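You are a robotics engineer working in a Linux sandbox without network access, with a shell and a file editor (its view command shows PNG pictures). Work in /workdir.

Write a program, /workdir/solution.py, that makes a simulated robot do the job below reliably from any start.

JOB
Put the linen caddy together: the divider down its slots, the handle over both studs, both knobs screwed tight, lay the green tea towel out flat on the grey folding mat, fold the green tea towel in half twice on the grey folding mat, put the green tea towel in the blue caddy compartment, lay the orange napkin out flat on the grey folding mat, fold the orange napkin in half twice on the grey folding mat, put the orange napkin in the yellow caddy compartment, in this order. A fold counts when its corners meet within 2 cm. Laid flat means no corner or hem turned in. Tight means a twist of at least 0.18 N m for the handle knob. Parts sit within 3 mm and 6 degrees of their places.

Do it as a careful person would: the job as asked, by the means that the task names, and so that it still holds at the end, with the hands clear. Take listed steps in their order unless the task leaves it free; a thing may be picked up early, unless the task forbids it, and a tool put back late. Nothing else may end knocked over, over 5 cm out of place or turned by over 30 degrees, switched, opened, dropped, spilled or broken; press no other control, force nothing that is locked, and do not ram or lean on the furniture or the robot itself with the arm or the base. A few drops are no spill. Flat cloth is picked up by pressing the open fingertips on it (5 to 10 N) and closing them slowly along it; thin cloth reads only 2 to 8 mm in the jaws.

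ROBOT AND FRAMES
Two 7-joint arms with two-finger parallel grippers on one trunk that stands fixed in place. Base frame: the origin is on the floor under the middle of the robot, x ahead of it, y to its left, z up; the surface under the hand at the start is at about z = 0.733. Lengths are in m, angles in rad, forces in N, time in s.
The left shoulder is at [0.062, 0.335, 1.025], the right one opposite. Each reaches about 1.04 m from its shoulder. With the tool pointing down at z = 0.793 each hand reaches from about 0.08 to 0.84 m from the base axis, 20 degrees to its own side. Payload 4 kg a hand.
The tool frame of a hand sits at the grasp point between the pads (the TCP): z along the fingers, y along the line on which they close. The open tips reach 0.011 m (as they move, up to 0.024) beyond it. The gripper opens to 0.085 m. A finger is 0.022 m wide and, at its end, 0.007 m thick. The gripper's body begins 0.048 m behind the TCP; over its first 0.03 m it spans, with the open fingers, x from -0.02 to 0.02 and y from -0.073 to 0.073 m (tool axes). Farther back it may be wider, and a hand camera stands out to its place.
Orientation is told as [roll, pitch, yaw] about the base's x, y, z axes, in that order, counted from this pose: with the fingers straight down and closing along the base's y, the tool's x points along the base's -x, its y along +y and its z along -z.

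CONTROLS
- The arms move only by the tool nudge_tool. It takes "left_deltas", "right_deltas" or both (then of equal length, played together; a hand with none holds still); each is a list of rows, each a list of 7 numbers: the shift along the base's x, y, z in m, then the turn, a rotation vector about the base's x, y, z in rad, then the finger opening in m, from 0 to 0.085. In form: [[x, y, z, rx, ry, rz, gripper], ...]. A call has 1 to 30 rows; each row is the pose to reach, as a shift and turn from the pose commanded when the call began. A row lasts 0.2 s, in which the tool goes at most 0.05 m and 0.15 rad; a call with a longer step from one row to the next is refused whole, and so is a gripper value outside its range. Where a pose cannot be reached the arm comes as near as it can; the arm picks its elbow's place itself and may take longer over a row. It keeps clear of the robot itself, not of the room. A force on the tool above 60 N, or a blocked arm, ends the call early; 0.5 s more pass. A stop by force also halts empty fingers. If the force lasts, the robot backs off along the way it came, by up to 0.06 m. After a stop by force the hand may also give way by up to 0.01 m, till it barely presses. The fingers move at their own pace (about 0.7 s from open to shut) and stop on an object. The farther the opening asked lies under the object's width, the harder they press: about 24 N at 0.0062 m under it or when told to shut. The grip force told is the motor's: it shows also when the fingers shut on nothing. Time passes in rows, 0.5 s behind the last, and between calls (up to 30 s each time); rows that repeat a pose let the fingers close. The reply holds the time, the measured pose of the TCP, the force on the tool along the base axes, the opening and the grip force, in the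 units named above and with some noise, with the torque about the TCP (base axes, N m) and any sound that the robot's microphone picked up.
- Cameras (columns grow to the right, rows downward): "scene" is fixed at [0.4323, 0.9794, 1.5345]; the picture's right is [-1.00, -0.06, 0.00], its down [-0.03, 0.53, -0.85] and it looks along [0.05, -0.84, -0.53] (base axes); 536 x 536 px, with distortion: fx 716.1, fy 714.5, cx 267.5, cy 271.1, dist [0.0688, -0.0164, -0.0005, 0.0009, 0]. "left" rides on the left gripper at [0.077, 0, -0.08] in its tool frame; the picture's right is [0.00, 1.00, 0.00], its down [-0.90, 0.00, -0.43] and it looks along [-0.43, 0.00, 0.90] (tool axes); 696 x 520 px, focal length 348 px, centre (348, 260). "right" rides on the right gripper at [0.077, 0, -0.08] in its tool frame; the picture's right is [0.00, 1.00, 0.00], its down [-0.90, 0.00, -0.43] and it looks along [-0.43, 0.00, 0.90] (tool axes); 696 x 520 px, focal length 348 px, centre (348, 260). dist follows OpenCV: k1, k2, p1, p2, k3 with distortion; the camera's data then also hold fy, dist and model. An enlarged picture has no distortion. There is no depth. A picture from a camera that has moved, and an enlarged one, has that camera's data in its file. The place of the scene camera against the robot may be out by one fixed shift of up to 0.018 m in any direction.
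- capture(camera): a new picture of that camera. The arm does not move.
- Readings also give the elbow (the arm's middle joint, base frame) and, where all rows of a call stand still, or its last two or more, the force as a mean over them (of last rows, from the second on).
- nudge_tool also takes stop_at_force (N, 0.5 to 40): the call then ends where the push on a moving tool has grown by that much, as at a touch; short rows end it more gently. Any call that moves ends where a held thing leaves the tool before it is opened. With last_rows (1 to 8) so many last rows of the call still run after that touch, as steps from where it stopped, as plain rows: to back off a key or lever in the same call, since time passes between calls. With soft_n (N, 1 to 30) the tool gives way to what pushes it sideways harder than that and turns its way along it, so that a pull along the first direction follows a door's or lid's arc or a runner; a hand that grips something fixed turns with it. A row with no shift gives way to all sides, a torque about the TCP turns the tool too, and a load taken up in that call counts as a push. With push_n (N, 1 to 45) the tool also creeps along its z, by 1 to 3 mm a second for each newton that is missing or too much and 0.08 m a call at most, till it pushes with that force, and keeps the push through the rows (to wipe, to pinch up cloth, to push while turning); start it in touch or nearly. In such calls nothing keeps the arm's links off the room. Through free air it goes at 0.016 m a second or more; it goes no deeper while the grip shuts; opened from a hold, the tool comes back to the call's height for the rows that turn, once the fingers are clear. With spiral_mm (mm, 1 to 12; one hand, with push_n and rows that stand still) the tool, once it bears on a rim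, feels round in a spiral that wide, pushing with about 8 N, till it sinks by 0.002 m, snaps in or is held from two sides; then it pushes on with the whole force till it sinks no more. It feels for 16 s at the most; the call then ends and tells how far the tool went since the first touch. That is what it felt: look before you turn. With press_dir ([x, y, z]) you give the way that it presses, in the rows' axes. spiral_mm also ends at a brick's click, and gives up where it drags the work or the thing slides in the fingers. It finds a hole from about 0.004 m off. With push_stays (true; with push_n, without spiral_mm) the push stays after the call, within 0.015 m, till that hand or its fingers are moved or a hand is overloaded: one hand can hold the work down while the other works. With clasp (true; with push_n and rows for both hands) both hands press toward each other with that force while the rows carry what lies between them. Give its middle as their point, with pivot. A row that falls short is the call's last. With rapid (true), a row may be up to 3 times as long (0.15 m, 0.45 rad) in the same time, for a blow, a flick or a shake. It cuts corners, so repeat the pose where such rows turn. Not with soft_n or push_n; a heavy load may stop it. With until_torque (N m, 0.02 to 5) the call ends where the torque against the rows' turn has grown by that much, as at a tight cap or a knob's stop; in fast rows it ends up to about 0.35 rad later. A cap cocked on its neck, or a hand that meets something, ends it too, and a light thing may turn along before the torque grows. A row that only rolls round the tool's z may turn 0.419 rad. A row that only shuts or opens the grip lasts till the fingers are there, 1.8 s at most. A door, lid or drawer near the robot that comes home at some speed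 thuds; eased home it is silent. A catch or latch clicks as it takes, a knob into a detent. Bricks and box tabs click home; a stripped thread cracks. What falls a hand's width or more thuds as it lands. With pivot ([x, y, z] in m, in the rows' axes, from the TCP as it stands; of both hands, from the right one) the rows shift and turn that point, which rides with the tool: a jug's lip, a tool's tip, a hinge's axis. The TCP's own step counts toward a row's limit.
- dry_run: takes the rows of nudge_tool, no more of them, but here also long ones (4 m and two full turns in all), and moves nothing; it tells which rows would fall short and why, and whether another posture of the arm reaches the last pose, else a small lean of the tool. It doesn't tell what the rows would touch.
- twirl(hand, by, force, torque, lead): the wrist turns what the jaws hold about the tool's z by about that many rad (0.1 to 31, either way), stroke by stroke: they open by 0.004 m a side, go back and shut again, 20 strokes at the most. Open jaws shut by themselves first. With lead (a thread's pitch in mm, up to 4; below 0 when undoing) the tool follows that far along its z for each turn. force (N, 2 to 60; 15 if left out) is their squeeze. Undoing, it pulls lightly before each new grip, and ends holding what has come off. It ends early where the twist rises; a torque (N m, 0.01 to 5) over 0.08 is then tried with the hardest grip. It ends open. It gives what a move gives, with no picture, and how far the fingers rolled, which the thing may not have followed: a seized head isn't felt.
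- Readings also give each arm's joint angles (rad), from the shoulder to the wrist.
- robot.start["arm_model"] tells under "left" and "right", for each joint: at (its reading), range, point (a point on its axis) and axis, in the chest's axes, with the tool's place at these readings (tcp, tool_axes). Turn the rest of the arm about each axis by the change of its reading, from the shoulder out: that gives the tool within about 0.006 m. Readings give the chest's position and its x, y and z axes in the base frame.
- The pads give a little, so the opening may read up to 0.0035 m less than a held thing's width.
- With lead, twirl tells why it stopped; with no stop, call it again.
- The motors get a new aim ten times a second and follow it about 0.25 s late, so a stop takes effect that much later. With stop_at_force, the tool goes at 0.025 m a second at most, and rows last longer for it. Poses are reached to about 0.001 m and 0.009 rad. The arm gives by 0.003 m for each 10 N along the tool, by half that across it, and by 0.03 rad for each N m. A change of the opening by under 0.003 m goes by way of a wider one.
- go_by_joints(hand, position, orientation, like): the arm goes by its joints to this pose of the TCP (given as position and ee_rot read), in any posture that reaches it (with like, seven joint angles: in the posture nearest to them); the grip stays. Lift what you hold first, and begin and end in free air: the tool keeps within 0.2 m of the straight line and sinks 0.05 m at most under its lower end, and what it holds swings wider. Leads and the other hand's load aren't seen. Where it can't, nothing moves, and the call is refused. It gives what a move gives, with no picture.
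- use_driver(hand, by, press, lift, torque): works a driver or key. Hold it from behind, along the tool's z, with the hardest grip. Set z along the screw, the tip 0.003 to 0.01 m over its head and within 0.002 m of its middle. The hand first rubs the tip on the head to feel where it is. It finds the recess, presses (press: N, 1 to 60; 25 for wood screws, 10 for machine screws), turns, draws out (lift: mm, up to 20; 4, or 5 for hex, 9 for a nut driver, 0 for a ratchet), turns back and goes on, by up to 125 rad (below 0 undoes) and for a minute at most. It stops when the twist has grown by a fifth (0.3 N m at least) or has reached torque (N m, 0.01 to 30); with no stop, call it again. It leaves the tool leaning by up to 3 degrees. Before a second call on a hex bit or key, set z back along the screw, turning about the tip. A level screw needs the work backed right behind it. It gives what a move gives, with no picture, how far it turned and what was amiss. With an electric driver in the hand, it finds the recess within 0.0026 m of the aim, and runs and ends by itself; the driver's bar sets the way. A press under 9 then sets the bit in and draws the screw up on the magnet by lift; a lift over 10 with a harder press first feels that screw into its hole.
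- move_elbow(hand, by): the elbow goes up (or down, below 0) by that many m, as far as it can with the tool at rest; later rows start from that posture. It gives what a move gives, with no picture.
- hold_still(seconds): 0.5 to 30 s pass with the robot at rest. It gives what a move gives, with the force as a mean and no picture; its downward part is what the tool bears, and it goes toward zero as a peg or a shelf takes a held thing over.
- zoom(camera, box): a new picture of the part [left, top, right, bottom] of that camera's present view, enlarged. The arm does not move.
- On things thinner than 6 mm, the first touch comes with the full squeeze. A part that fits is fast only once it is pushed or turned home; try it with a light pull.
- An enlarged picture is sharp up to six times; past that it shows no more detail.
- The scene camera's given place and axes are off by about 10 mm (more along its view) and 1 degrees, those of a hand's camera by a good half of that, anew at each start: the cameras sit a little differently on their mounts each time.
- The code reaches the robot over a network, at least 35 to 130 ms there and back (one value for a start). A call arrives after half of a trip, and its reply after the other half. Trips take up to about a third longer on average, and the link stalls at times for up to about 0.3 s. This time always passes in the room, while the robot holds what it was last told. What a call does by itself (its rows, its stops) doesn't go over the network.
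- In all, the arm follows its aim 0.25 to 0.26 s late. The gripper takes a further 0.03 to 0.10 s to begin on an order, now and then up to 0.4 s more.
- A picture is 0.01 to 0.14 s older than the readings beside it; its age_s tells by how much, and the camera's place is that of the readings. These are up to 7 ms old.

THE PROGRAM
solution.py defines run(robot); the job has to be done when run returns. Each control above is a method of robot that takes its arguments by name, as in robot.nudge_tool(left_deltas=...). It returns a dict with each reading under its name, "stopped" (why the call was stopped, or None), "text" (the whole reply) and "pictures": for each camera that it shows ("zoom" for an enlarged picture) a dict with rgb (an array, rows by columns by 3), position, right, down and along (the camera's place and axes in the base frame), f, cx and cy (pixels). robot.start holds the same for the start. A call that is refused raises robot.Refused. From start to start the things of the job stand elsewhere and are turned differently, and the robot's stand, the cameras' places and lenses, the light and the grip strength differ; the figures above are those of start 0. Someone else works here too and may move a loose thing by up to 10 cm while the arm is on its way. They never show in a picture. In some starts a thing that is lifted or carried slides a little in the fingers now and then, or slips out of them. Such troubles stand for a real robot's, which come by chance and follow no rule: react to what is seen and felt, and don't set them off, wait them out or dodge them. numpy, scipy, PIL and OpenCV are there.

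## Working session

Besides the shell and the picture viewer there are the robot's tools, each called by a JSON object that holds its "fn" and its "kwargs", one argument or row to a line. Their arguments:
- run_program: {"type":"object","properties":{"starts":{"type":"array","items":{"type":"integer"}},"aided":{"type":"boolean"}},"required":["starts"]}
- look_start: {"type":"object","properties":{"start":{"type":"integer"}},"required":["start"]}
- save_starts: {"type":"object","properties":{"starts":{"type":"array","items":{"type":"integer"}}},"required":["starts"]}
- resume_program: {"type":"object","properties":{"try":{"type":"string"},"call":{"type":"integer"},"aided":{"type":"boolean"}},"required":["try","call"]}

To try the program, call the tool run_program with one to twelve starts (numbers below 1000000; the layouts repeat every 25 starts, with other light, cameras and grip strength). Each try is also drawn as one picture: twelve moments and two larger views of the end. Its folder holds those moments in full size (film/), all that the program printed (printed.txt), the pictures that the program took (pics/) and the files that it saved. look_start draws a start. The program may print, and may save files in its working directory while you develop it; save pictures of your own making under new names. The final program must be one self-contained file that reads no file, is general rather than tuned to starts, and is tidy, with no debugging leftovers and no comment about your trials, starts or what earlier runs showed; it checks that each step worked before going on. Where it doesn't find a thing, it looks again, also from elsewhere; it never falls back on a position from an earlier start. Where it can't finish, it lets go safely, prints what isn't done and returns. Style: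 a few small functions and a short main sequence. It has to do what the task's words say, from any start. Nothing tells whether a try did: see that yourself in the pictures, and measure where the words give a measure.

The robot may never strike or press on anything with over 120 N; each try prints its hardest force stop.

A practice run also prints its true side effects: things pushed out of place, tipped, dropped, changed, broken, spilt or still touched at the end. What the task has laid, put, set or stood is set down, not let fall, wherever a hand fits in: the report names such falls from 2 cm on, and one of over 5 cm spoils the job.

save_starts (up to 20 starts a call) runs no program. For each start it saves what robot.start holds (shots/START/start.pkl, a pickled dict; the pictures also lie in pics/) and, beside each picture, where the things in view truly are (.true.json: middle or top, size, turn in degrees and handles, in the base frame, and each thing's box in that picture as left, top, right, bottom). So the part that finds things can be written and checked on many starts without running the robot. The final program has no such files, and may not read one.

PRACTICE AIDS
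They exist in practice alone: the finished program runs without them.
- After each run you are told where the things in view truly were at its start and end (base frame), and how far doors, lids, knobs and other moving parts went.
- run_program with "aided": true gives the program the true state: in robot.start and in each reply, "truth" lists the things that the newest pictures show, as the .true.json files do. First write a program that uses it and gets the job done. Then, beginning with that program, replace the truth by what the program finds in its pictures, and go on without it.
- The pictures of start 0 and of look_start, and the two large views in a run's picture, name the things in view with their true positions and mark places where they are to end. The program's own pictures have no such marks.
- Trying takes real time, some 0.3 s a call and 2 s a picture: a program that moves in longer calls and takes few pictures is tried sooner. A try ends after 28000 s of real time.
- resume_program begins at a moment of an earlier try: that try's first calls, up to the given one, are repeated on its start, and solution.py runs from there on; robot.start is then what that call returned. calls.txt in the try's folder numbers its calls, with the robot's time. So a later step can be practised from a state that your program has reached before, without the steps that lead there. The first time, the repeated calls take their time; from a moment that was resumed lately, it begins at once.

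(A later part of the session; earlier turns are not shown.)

View /workdir/view/a.png

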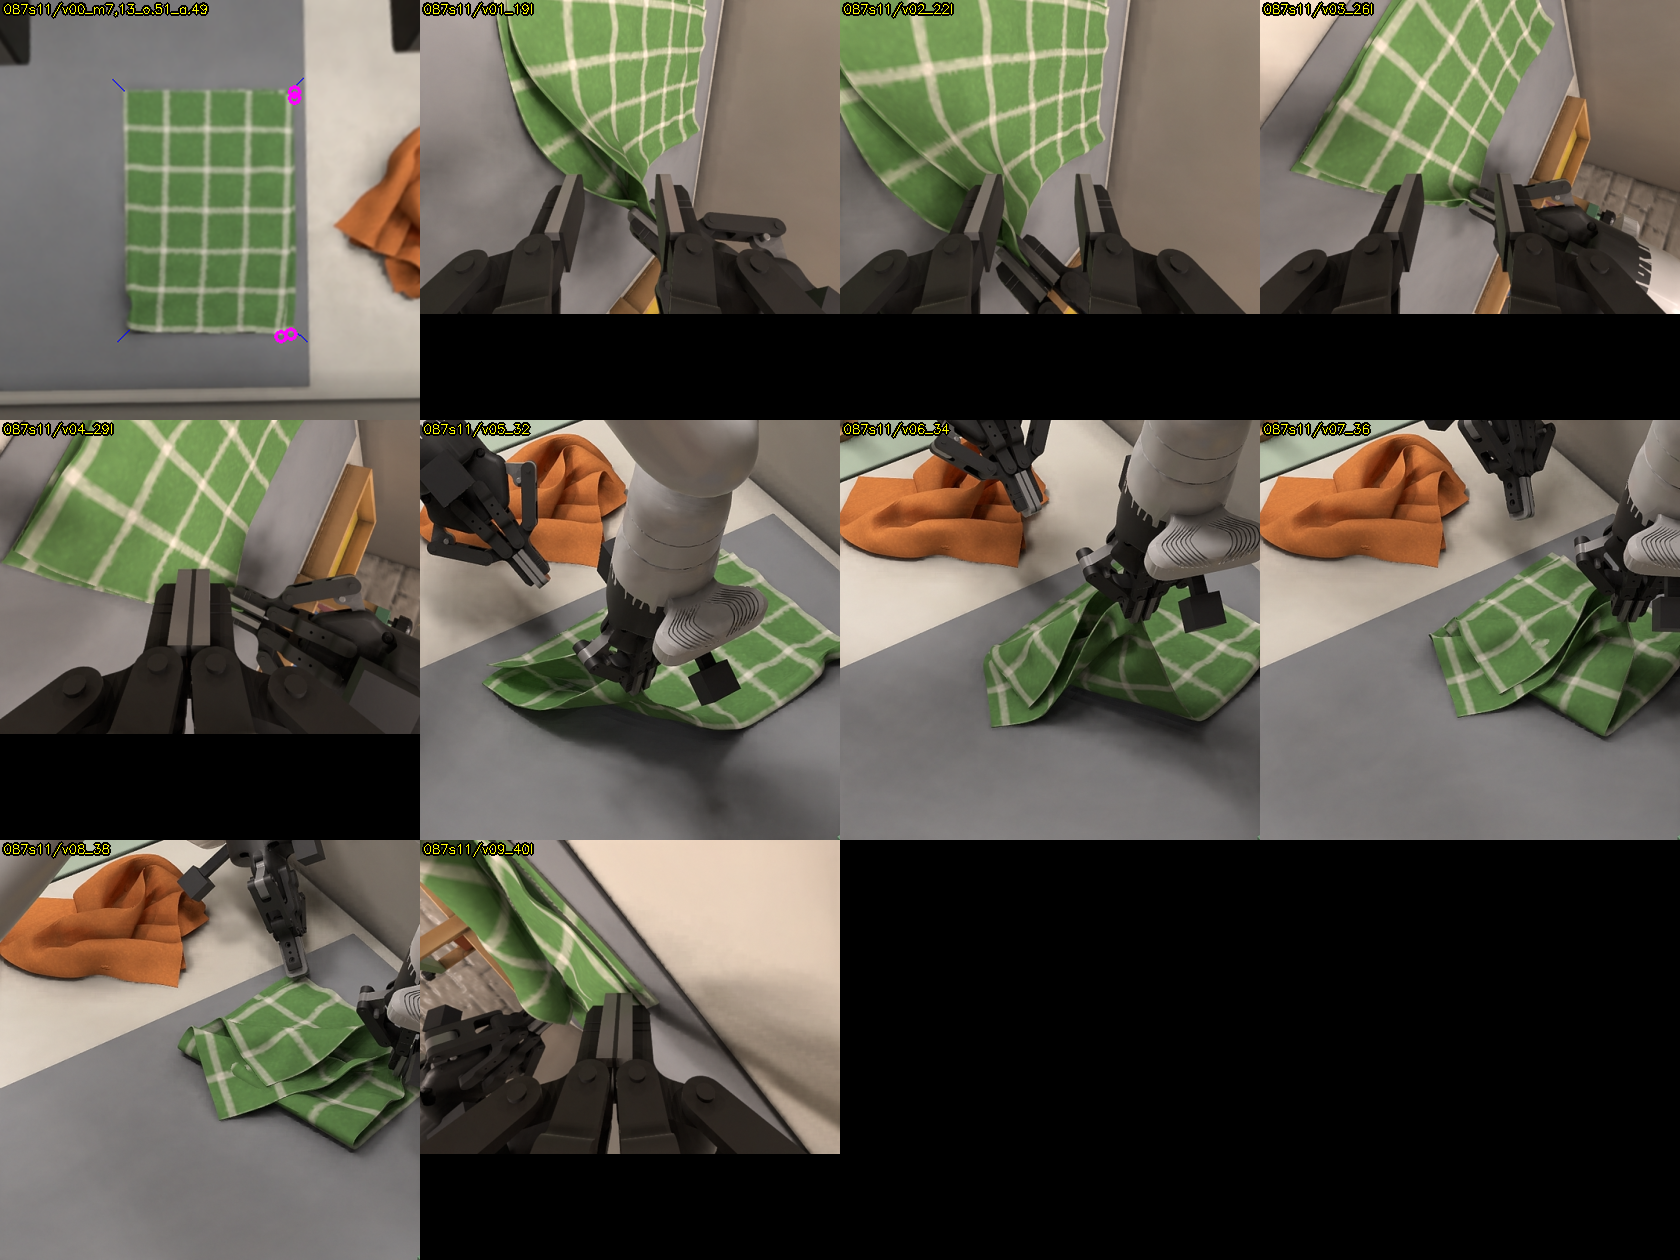

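```bash
cd /workdir; wc -l src/*.py dev/*.py; grep -o "out of reach.*" runs/087_start11/log.txt | cut -c1-400
```

```text
   225 src/a_rig.py
   124 src/b_see.py
   238 src/c_caddy.py
   353 src/d_cloth.py
    60 src/e_fold.py
    41 dev/aided_asm.py
    15 dev/an_fold.py
   121 dev/base.py
    69 dev/cl.py
   140 dev/fold1.py
   107 dev/hooks.py
    33 dev/m_asm.py
    17 dev/m_d.py
    45 dev/m_e.py
    18 dev/m_f.py
    36 dev/m_fold1.py
    39 dev/m_g.py
    50 dev/m_h.py
    48 dev/m_m.py
    19 dev/m_p.py
    19 dev/m_r.py
    25 dev/m_s.py
    10 dev/m_t.py
    19 dev/mont.py
    16 dev/off.py
   172 dev/old_d_cloth.py
   318 dev/old_d_cloth2.py
    63 dev/old_e_fold.py
    75 dev/pipe1.py
     8 dev/recs.py
    30 dev/t_cal.py
    31 dev/t_col.py
    10 dev/t_flat.py
    15 dev/t_geo.py
    13 dev/t_seg.py
    35 dev/util.py
  2657 total
out of reach,approached as far as the arm can': "row 17 (row 17: the arm would meet the robot's body; short by 0.01 m and 0.0 rad)"}
out of reach,approached as far as the arm can': "row 2 (row 2: the arm would meet the robot's body; short by 0.006 m and 0.0 rad)"}
```

```bash
cd /workdir; cat src/a_rig.py src/b_see.py
```

```text
"""Puts the linen caddy together, then lays out, folds and stows the tea towel and the napkin."""
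from collections import namedtuple
from itertools import permutations, product

import cv2
import numpy as np
from scipy.ndimage import binary_fill_holes, gaussian_filter1d, maximum_filter1d
from scipy.optimize import least_squares
from scipy.spatial.transform import Rotation

LEFT, RIGHT = HANDS = "left", "right"
OTHER = {LEFT: RIGHT, RIGHT: LEFT}
SIDE = {LEFT: 1, RIGHT: -1}
SHOULDER = {h: np.array([0.06, 0.33 * SIDE[h], 1.025]) for h in HANDS}
CAMERA_OUT = {LEFT: 1.5 * np.pi, RIGHT: 0.5 * np.pi}  # the yaws that turn each camera away from the other hand
WRIST_NEAREST, WRIST_FARTHEST, WRIST_TO_TCP = 0.27, 0.722, 0.31
FINGERS_DOWN = np.diag([-1.0, 1.0, -1.0])
CAMERA_PLACE, CAMERA_AXES = np.array([0.077, 0, -0.08]), np.array([[0, 1, 0], [-0.9, 0, -0.43], [-0.43, 0, 0.9]])
# Balls (x, y, z, radius in the tool frame) that cover the hand with its cameras.
HULL = np.array([[0.08, 0, -0.085, 0.025], [0.07, 0.03, -0.15, 0.028], [0.07, -0.03, -0.15, 0.028],
                 [-0.05, 0.015, -0.13, 0.032], [-0.05, -0.015, -0.13, 0.032], [0, 0.045, -0.06, 0.025],
                 [0, -0.045, -0.06, 0.025], [0, 0, -0.12, 0.048], [0, 0, -0.22, 0.05], [0, 0, -0.31, 0.06],
                 [0, 0.02, 0.005, 0.014], [0, -0.02, 0.005, 0.014]])
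OPEN, TIP = 0.085, 0.023
AHEAD, ASIDE, UP = np.eye(3)
MAT_Z, TRAVEL_Z = 0.733, 0.94


class Failed(Exception):
    """A step that did not work."""


def unit(v):
    return np.asarray(v, float) / (np.linalg.norm(v) + 1e-12)


def heading(v):
    return np.arctan2(v[1], v[0])


def wrapped(angle, period=2 * np.pi):
    return (angle + period / 2) % period - period / 2


def toward(angle):
    return np.array([np.cos(angle), np.sin(angle), 0.0])


def at(point, z=0.0):
    return np.array([point[0], point[1], z])


def apart(a, b):
    """The level distance between points."""
    return np.linalg.norm(np.asarray(a)[..., :2] - np.asarray(b)[..., :2], axis=-1)


def between(points, low, high):
    return np.all((points > low)[..., :2] & (points < high)[..., :2], axis=-1)


def retry(times, step, *args):
    for left in reversed(range(times)):
        try:
            return step(*args)
        except Failed as trouble:
            if not left:
                raise
            print(f"Trying again: {trouble}.")


# ---------------------------------------------------------------- moving

def pose(point, yaw, lean=(0, 0)):
    """x, y, z, the yaw, and the angles by which the fingers point off the vertical toward x and y."""
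    return np.array([*point[:3], yaw, lean[0], lean[1]], float)


def shifted(p, by):
    return np.r_[p[:3] + by, p[3:]]


def level(p, z):
    return shifted(p, UP * (z - p[2]))


def axes_of(p):
    return (Rotation.from_rotvec([p[5], -p[4], 0]) * Rotation.from_rotvec([0, 0, p[3]])).as_matrix() @ FINGERS_DOWN


def hull_of(p):
    return p[:3] + HULL[:, :3] @ axes_of(p).T


def gap(p, q):
    """The room between two hands at these poses."""
    return (np.linalg.norm(hull_of(p)[:, None] - hull_of(q), axis=2) - HULL[:, 3:] - HULL[:, 3]).min()


def reaches(hand, p):
    return WRIST_NEAREST < np.linalg.norm(p[:3] - WRIST_TO_TCP * axes_of(p)[:, 2] - SHOULDER[hand]) < WRIST_FARTHEST


def reaching(hand, point, yaw, lean=(0, 0), way=None, offset=(0, 0, 0)):
    """The pose that has the point at this offset in the tool frame and leans no more than the arm's reach asks."""
    way = unit((point[:3] - SHOULDER[hand])[:2] if way is None else way[:2])
    for more in [*sorted(np.arange(-1.2, 1.2, 0.02), key=abs), 0]:
        p = pose(point, yaw, np.asarray(lean)[:2] + more * way)
        p = shifted(p, -axes_of(p) @ offset)
        if reaches(hand, p):
            break
    return p


def wrist_yaw(hand, point, yaw, prefer=np.pi, period=np.pi):
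    """Of the yaws a period apart, the one that the wrist allows there and that is nearest the preferred one."""
    low = heading(point[:2] - SHOULDER[hand][:2]) + 0.3
    options = np.arange(low + (yaw - low) % period, low + 2 * np.pi - 0.6, period)
    return options[np.argmin(np.abs(options - prefer))] if len(options) else low


class Rig:
    """The robot with its newest readings and its cameras' corrections, moved by absolute poses."""

    def __init__(self, robot):
        self.robot, self.last = robot, robot.start
        self.grip = dict.fromkeys(HANDS, OPEN)
        self.shut = dict.fromkeys(HANDS, 0.0)
        self.mount = dict.fromkeys(HANDS, np.zeros(6))
        self.gains = dict.fromkeys(HANDS, np.ones(3))

    def call(self, name, **args):
        try:
            self.last = getattr(self.robot, name)(**args)
        except self.robot.Refused as refusal:
            raise Failed(f"the robot refused a move ({refusal})") from refusal
        return self.last

    def read(self, hand, what):
        return np.array(self.last[f"{hand}_{what}"])

    def pose(self, hand):
        point = self.read(hand, "position")
        turn = Rotation.from_euler("xyz", self.read(hand, "ee_rot"))
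        fingers = turn.apply(-UP)
        lean = unit(fingers[:2]) * np.arccos(np.clip(-fingers[2], -1, 1))
        yaw = (Rotation.from_rotvec([-lean[1], lean[0], 0]) * turn).as_rotvec()[2]
        about = heading(point - SHOULDER[hand]) + np.pi - SIDE[hand] * self.read(hand, "joint angles")[6]
        return pose(point, yaw + 2 * np.pi * np.round((about - yaw) / (2 * np.pi)), lean)

    def move(self, paths, grip=None, speed=0.22, **options):
        """Takes each hand through its poses, the hands in step. True if nothing stopped it."""
        paths = {h: np.vstack([self.pose(h), p]) for h, p in paths.items()}
        steps = np.array([np.diff(p, axis=0) for p in paths.values()])
        turns = np.abs(steps[..., 3]) + np.linalg.norm(steps[..., 4:], axis=-1)
        rows = np.maximum(np.linalg.norm(steps[..., :3], axis=-1) / (0.2 * speed), turns / 0.14).max(axis=0)
        knots = np.r_[0, np.cumsum(rows + 1e-6)]
        times = np.linspace(0, knots[-1], int(np.ceil(knots[-1])) + 1)
        paths = {h: np.column_stack([np.interp(times, knots, c) for c in p.T]) for h, p in paths.items()}
        if grip is not None:
            self.grip.update(dict.fromkeys(paths, grip))
        for first in range(0, len(times) - 1, 30):
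            deltas = {f"{h}_deltas": [self.row(p[first], q, self.grip[h]) for q in p[first + 1:first + 31]]
                      for h, p in paths.items()}
            if self.call("nudge_tool", **deltas, **options)["stopped"]:
                return False
        return True

    @staticmethod
    def row(start, end, opening):
        turn = Rotation.from_matrix(axes_of(end) @ axes_of(start).T).as_rotvec()
        return [float(v) for v in (*(end - start)[:3], *turn, opening)]

    def go(self, paths, grip=None, speed=0.22):
        if not self.move(paths, grip, speed):
            raise Failed(f"a move was cut short ({self.last['stopped']})")

    def travel(self, targets, grip=None, clear=TRAVEL_Z):
        """Up to a clear height, across, and down."""
        def over(hand, p):
            return reaching(hand, at(p, max(p[2], clear)), p[3], p[4:])
        self.go({h: [over(h, self.pose(h)), over(h, p), p] for h, p in targets.items()}, grip)

    def settle(self, hand, target):
        for _ in range(3):
            error = self.pose(hand) - target
            if np.linalg.norm(error[:2]) < 0.0006 and np.abs(error[2:] * [8, 1, 1, 1]).max() < 0.008:
                return
            self.go({hand: target})

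    def lower(self, hand, z, force, speed=0.025):
        """Straight down till the hand bears on something; the height at which it ends."""
        self.move({hand: level(self.pose(hand), z)}, speed=speed, stop_at_force=force)
        return self.pose(hand)[2]

    def fingers(self, hands, opening):
        self.grip.update(dict.fromkeys(hands, opening))
        self.call("nudge_tool", **{f"{h}_deltas": [[0.0] * 6 + [float(opening)]] for h in hands})

    def width(self, hand):
        return self.read(hand, "opening") - self.shut[hand]

    def park(self, hand):
        rest = pose([0.36, 0.46, 1.12] if hand == LEFT else [0.4, -0.56, 1.05], self.pose(hand)[3])
        rest[3] = np.clip(rest[3], 0.4, 5.2)
        if apart(self.pose(hand), rest) > 0.02:
            self.travel({hand: rest})

    def ease(self, hand):
        """Takes the arm into its plain posture, the elbow up, where it has most room to move."""
        here, joints = self.pose(hand), self.read(hand, "joint angles")
        like = [-SIDE[hand] * heading(here[:3] - SHOULDER[hand]), 0.4, 0, joints[3], 0, 1.3, joints[6]]
        if abs(joints[2]) > 0.8:
            self.call("go_by_joints", hand=hand, position=here[:3].tolist(), like=[float(q) for q in like],
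                      orientation=self.read(hand, "ee_rot").tolist())

    def view(self, hand):
        return View(self.robot.capture(camera=hand)["pictures"][hand], self.mount[hand], self.gains[hand])

    def look(self, hand, point, height, yaw, slant=0.23):
        """A picture from this height over the point; with no slant, from straight above it."""
        yaw = wrist_yaw(hand, point, yaw, period=2 * np.pi)
        offset = CAMERA_PLACE + self.mount[hand][:3] @ CAMERA_AXES + [-slant * height, 0, height]
        self.travel({hand: reaching(hand, point, yaw, offset=offset)}, OPEN)
        return self.view(hand)


# ---------------------------------------------------------------- seeing

# Hue from and to (a full circle is 180), and the least saturation.
COLOURS = {"red": (-8, 7, 95), "orange": (7, 15, 140), "yellow": (19, 29, 130), "green": (36, 58, 70),
           "mint": (59, 85, 38), "blue": (97, 115, 65)}


def disc(radius):
    return cv2.getStructuringElement(cv2.MORPH_ELLIPSE, (2 * radius + 1,) * 2)


def shrunk(mask, radius):
    return cv2.erode(mask.astype(np.uint8), disc(radius)) > 0


def opened(mask, radius):
    return cv2.morphologyEx(mask.astype(np.uint8), cv2.MORPH_OPEN, disc(radius)) > 0


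def closed(mask, radius):
    return cv2.morphologyEx(mask.astype(np.uint8), cv2.MORPH_CLOSE, disc(radius)) > 0


def coloured(rgb, colour):
    low, high, saturation = COLOURS[colour]
    hsv = cv2.cvtColor(rgb, cv2.COLOR_RGB2HSV)
    return ((hsv[..., 0] / 2 - low) % 180 <= high - low) & (hsv[..., 1] * 255 > saturation) & (hsv[..., 2] > 18)


class View:
    """A hand camera's picture, with its colour cast and its place on the mount put right."""

    def __init__(self, picture, mount, gains):
        self.picture = picture
        self.rgb = cv2.GaussianBlur((picture["rgb"] * gains).astype(np.float32), (0, 0), 0.8)
        self.f, self.centre = picture["f"], np.array([picture["cx"], picture["cy"]]) - 0.5
        self.remount(mount)

    def remount(self, mount):
        axes = np.array([self.picture[k] for k in ("right", "down", "along")])
        self.eye = self.picture["position"] + mount[:3] @ axes
        self.axes = Rotation.from_rotvec(mount[3:]).as_matrix() @ axes
        return self

    def pixels(self, points):
        local = (points - self.eye) @ self.axes.T
        return self.centre + self.f * local[..., :2] / np.maximum(local[..., 2:], 1e-3)

    def rays(self, pixels):
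        return np.insert((pixels - self.centre) / self.f, 2, 1, axis=-1) @ self.axes

    def unhidden(self):
        """Where the picture is not taken up by the hand's own fingers."""
        dark = self.rgb.max(axis=2) < 0.45 * np.median(self.rgb.max(axis=2)[:300])
        dark[:300] = False
        labels = cv2.connectedComponents(closed(dark, 4).astype(np.uint8))[1]
        fingers = np.isin(labels, labels[-1][dark[-1]])
        return cv2.dilate(fingers.astype(np.uint8), disc(5)) == 0


class Plan:
    """A view redrawn from above for the level of its middle: rows run along x, columns along y."""

    def __init__(self, view, middle, half, step=0.001):
        self.step, self.corner = step, middle - [half, half, 0]
        cells = np.moveaxis(np.indices((int(2 * half / step) + 1,) * 2), 0, -1)
        pixels = view.pixels(self.points(cells)).astype(np.float32)
        self.rgb = cv2.remap(view.rgb, pixels, None, cv2.INTER_LINEAR)
        self.seen = cv2.remap(view.unhidden().astype(np.float32), pixels, None, cv2.INTER_LINEAR) > 0.99

    def points(self, cells):
        return self.corner + np.insert(np.asarray(cells) * self.step, 2, 0, axis=-1)

    def cells(self, points):
        cells = np.rint((points - self.corner)[..., :2] / self.step).astype(int)
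        return tuple(np.moveaxis(np.clip(cells, 0, len(self.seen) - 1), -1, 0))

    def outlines(self, mask):
        """The outlines of a mask's patches, the largest first."""
        found = cv2.findContours(mask.astype(np.uint8), cv2.RETR_EXTERNAL, cv2.CHAIN_APPROX_NONE)[0]
        return [self.points(c[:, 0, ::-1]) for c in sorted(found, key=cv2.contourArea, reverse=True) if len(c) > 20]


class Box:
    """The smallest rectangle round level points: its middle, length, width and the way along its length."""

    def __init__(self, points):
        (x, y), size, degrees = cv2.minAreaRect(np.float32(points[:, :2] * 1000))
        self.middle = np.array([x / 1000, y / 1000, points[0, 2]])
        self.width, self.length = np.sort(size) / 1000
        self.along = toward(np.radians(degrees + 90 * (size[1] > size[0])))


def spot(view, near, radius, within, by_colour=False):
    """The middle of the round spot near a point that stands out most from an even surround, or None."""
    step = radius / 10
    plan = Plan(view, near, within + 2 * radius, step)
    shade = np.log(plan.rgb + 15)
    shade -= 0.9 * by_colour * shade.mean(axis=2, keepdims=True)
    reach = np.hypot(*np.indices((41, 41)) - 20)
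    core, ring = (np.float32(k / k.sum()) for k in (reach <= 10, (reach > 14) & (reach <= 19)))
    inside, around = cv2.filter2D(shade, -1, core), cv2.filter2D(shade, -1, ring)
    uneven = np.sqrt(np.abs(cv2.filter2D(shade ** 2, -1, ring) - around ** 2).sum(axis=2))
    score = (np.linalg.norm(inside - around, axis=2) - 2 * uneven)[20:-20, 20:-20]
    row, column = np.unravel_index(score.argmax(), score.shape)
    window = np.s_[row:row + 41, column:column + 41]
    if score.max() < 0.05 or not plan.seen[window].all():
        return None
    contrast = (shade[window] - around[row + 20, column + 20]) @ (inside - around)[row + 20, column + 20]
    outlines = plan.outlines((contrast > 0.55 * np.median(contrast[core > 0])) & (reach < 16))
    spot.score = score.max()  # DEV
    return Box(outlines[0]).middle + [row * step, column * step, 0] if outlines else None


def fit_mount(views, sightings, marks):
    """The shift and turn of a camera on its mount that make its sightings (view, mark, pixel) of marks agree."""
    def misses(guess):
        places = np.c_[guess[6:].reshape(-1, 2), marks[:, 2]]
        seen = [views[v].remount(guess[:6]).pixels(places[m]) - pixel for v, m, pixel in sightings]
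        return np.r_[np.ravel(seen), guess[:3] / 0.02, guess[3:6] / 0.04]
    fit = least_squares(misses, np.r_[np.zeros(6), marks[:, :2].ravel()], loss="soft_l1", f_scale=0.5, x_scale=0.001)
    return fit.x[:6], np.percentile(np.abs(fit.fun), 80)
```

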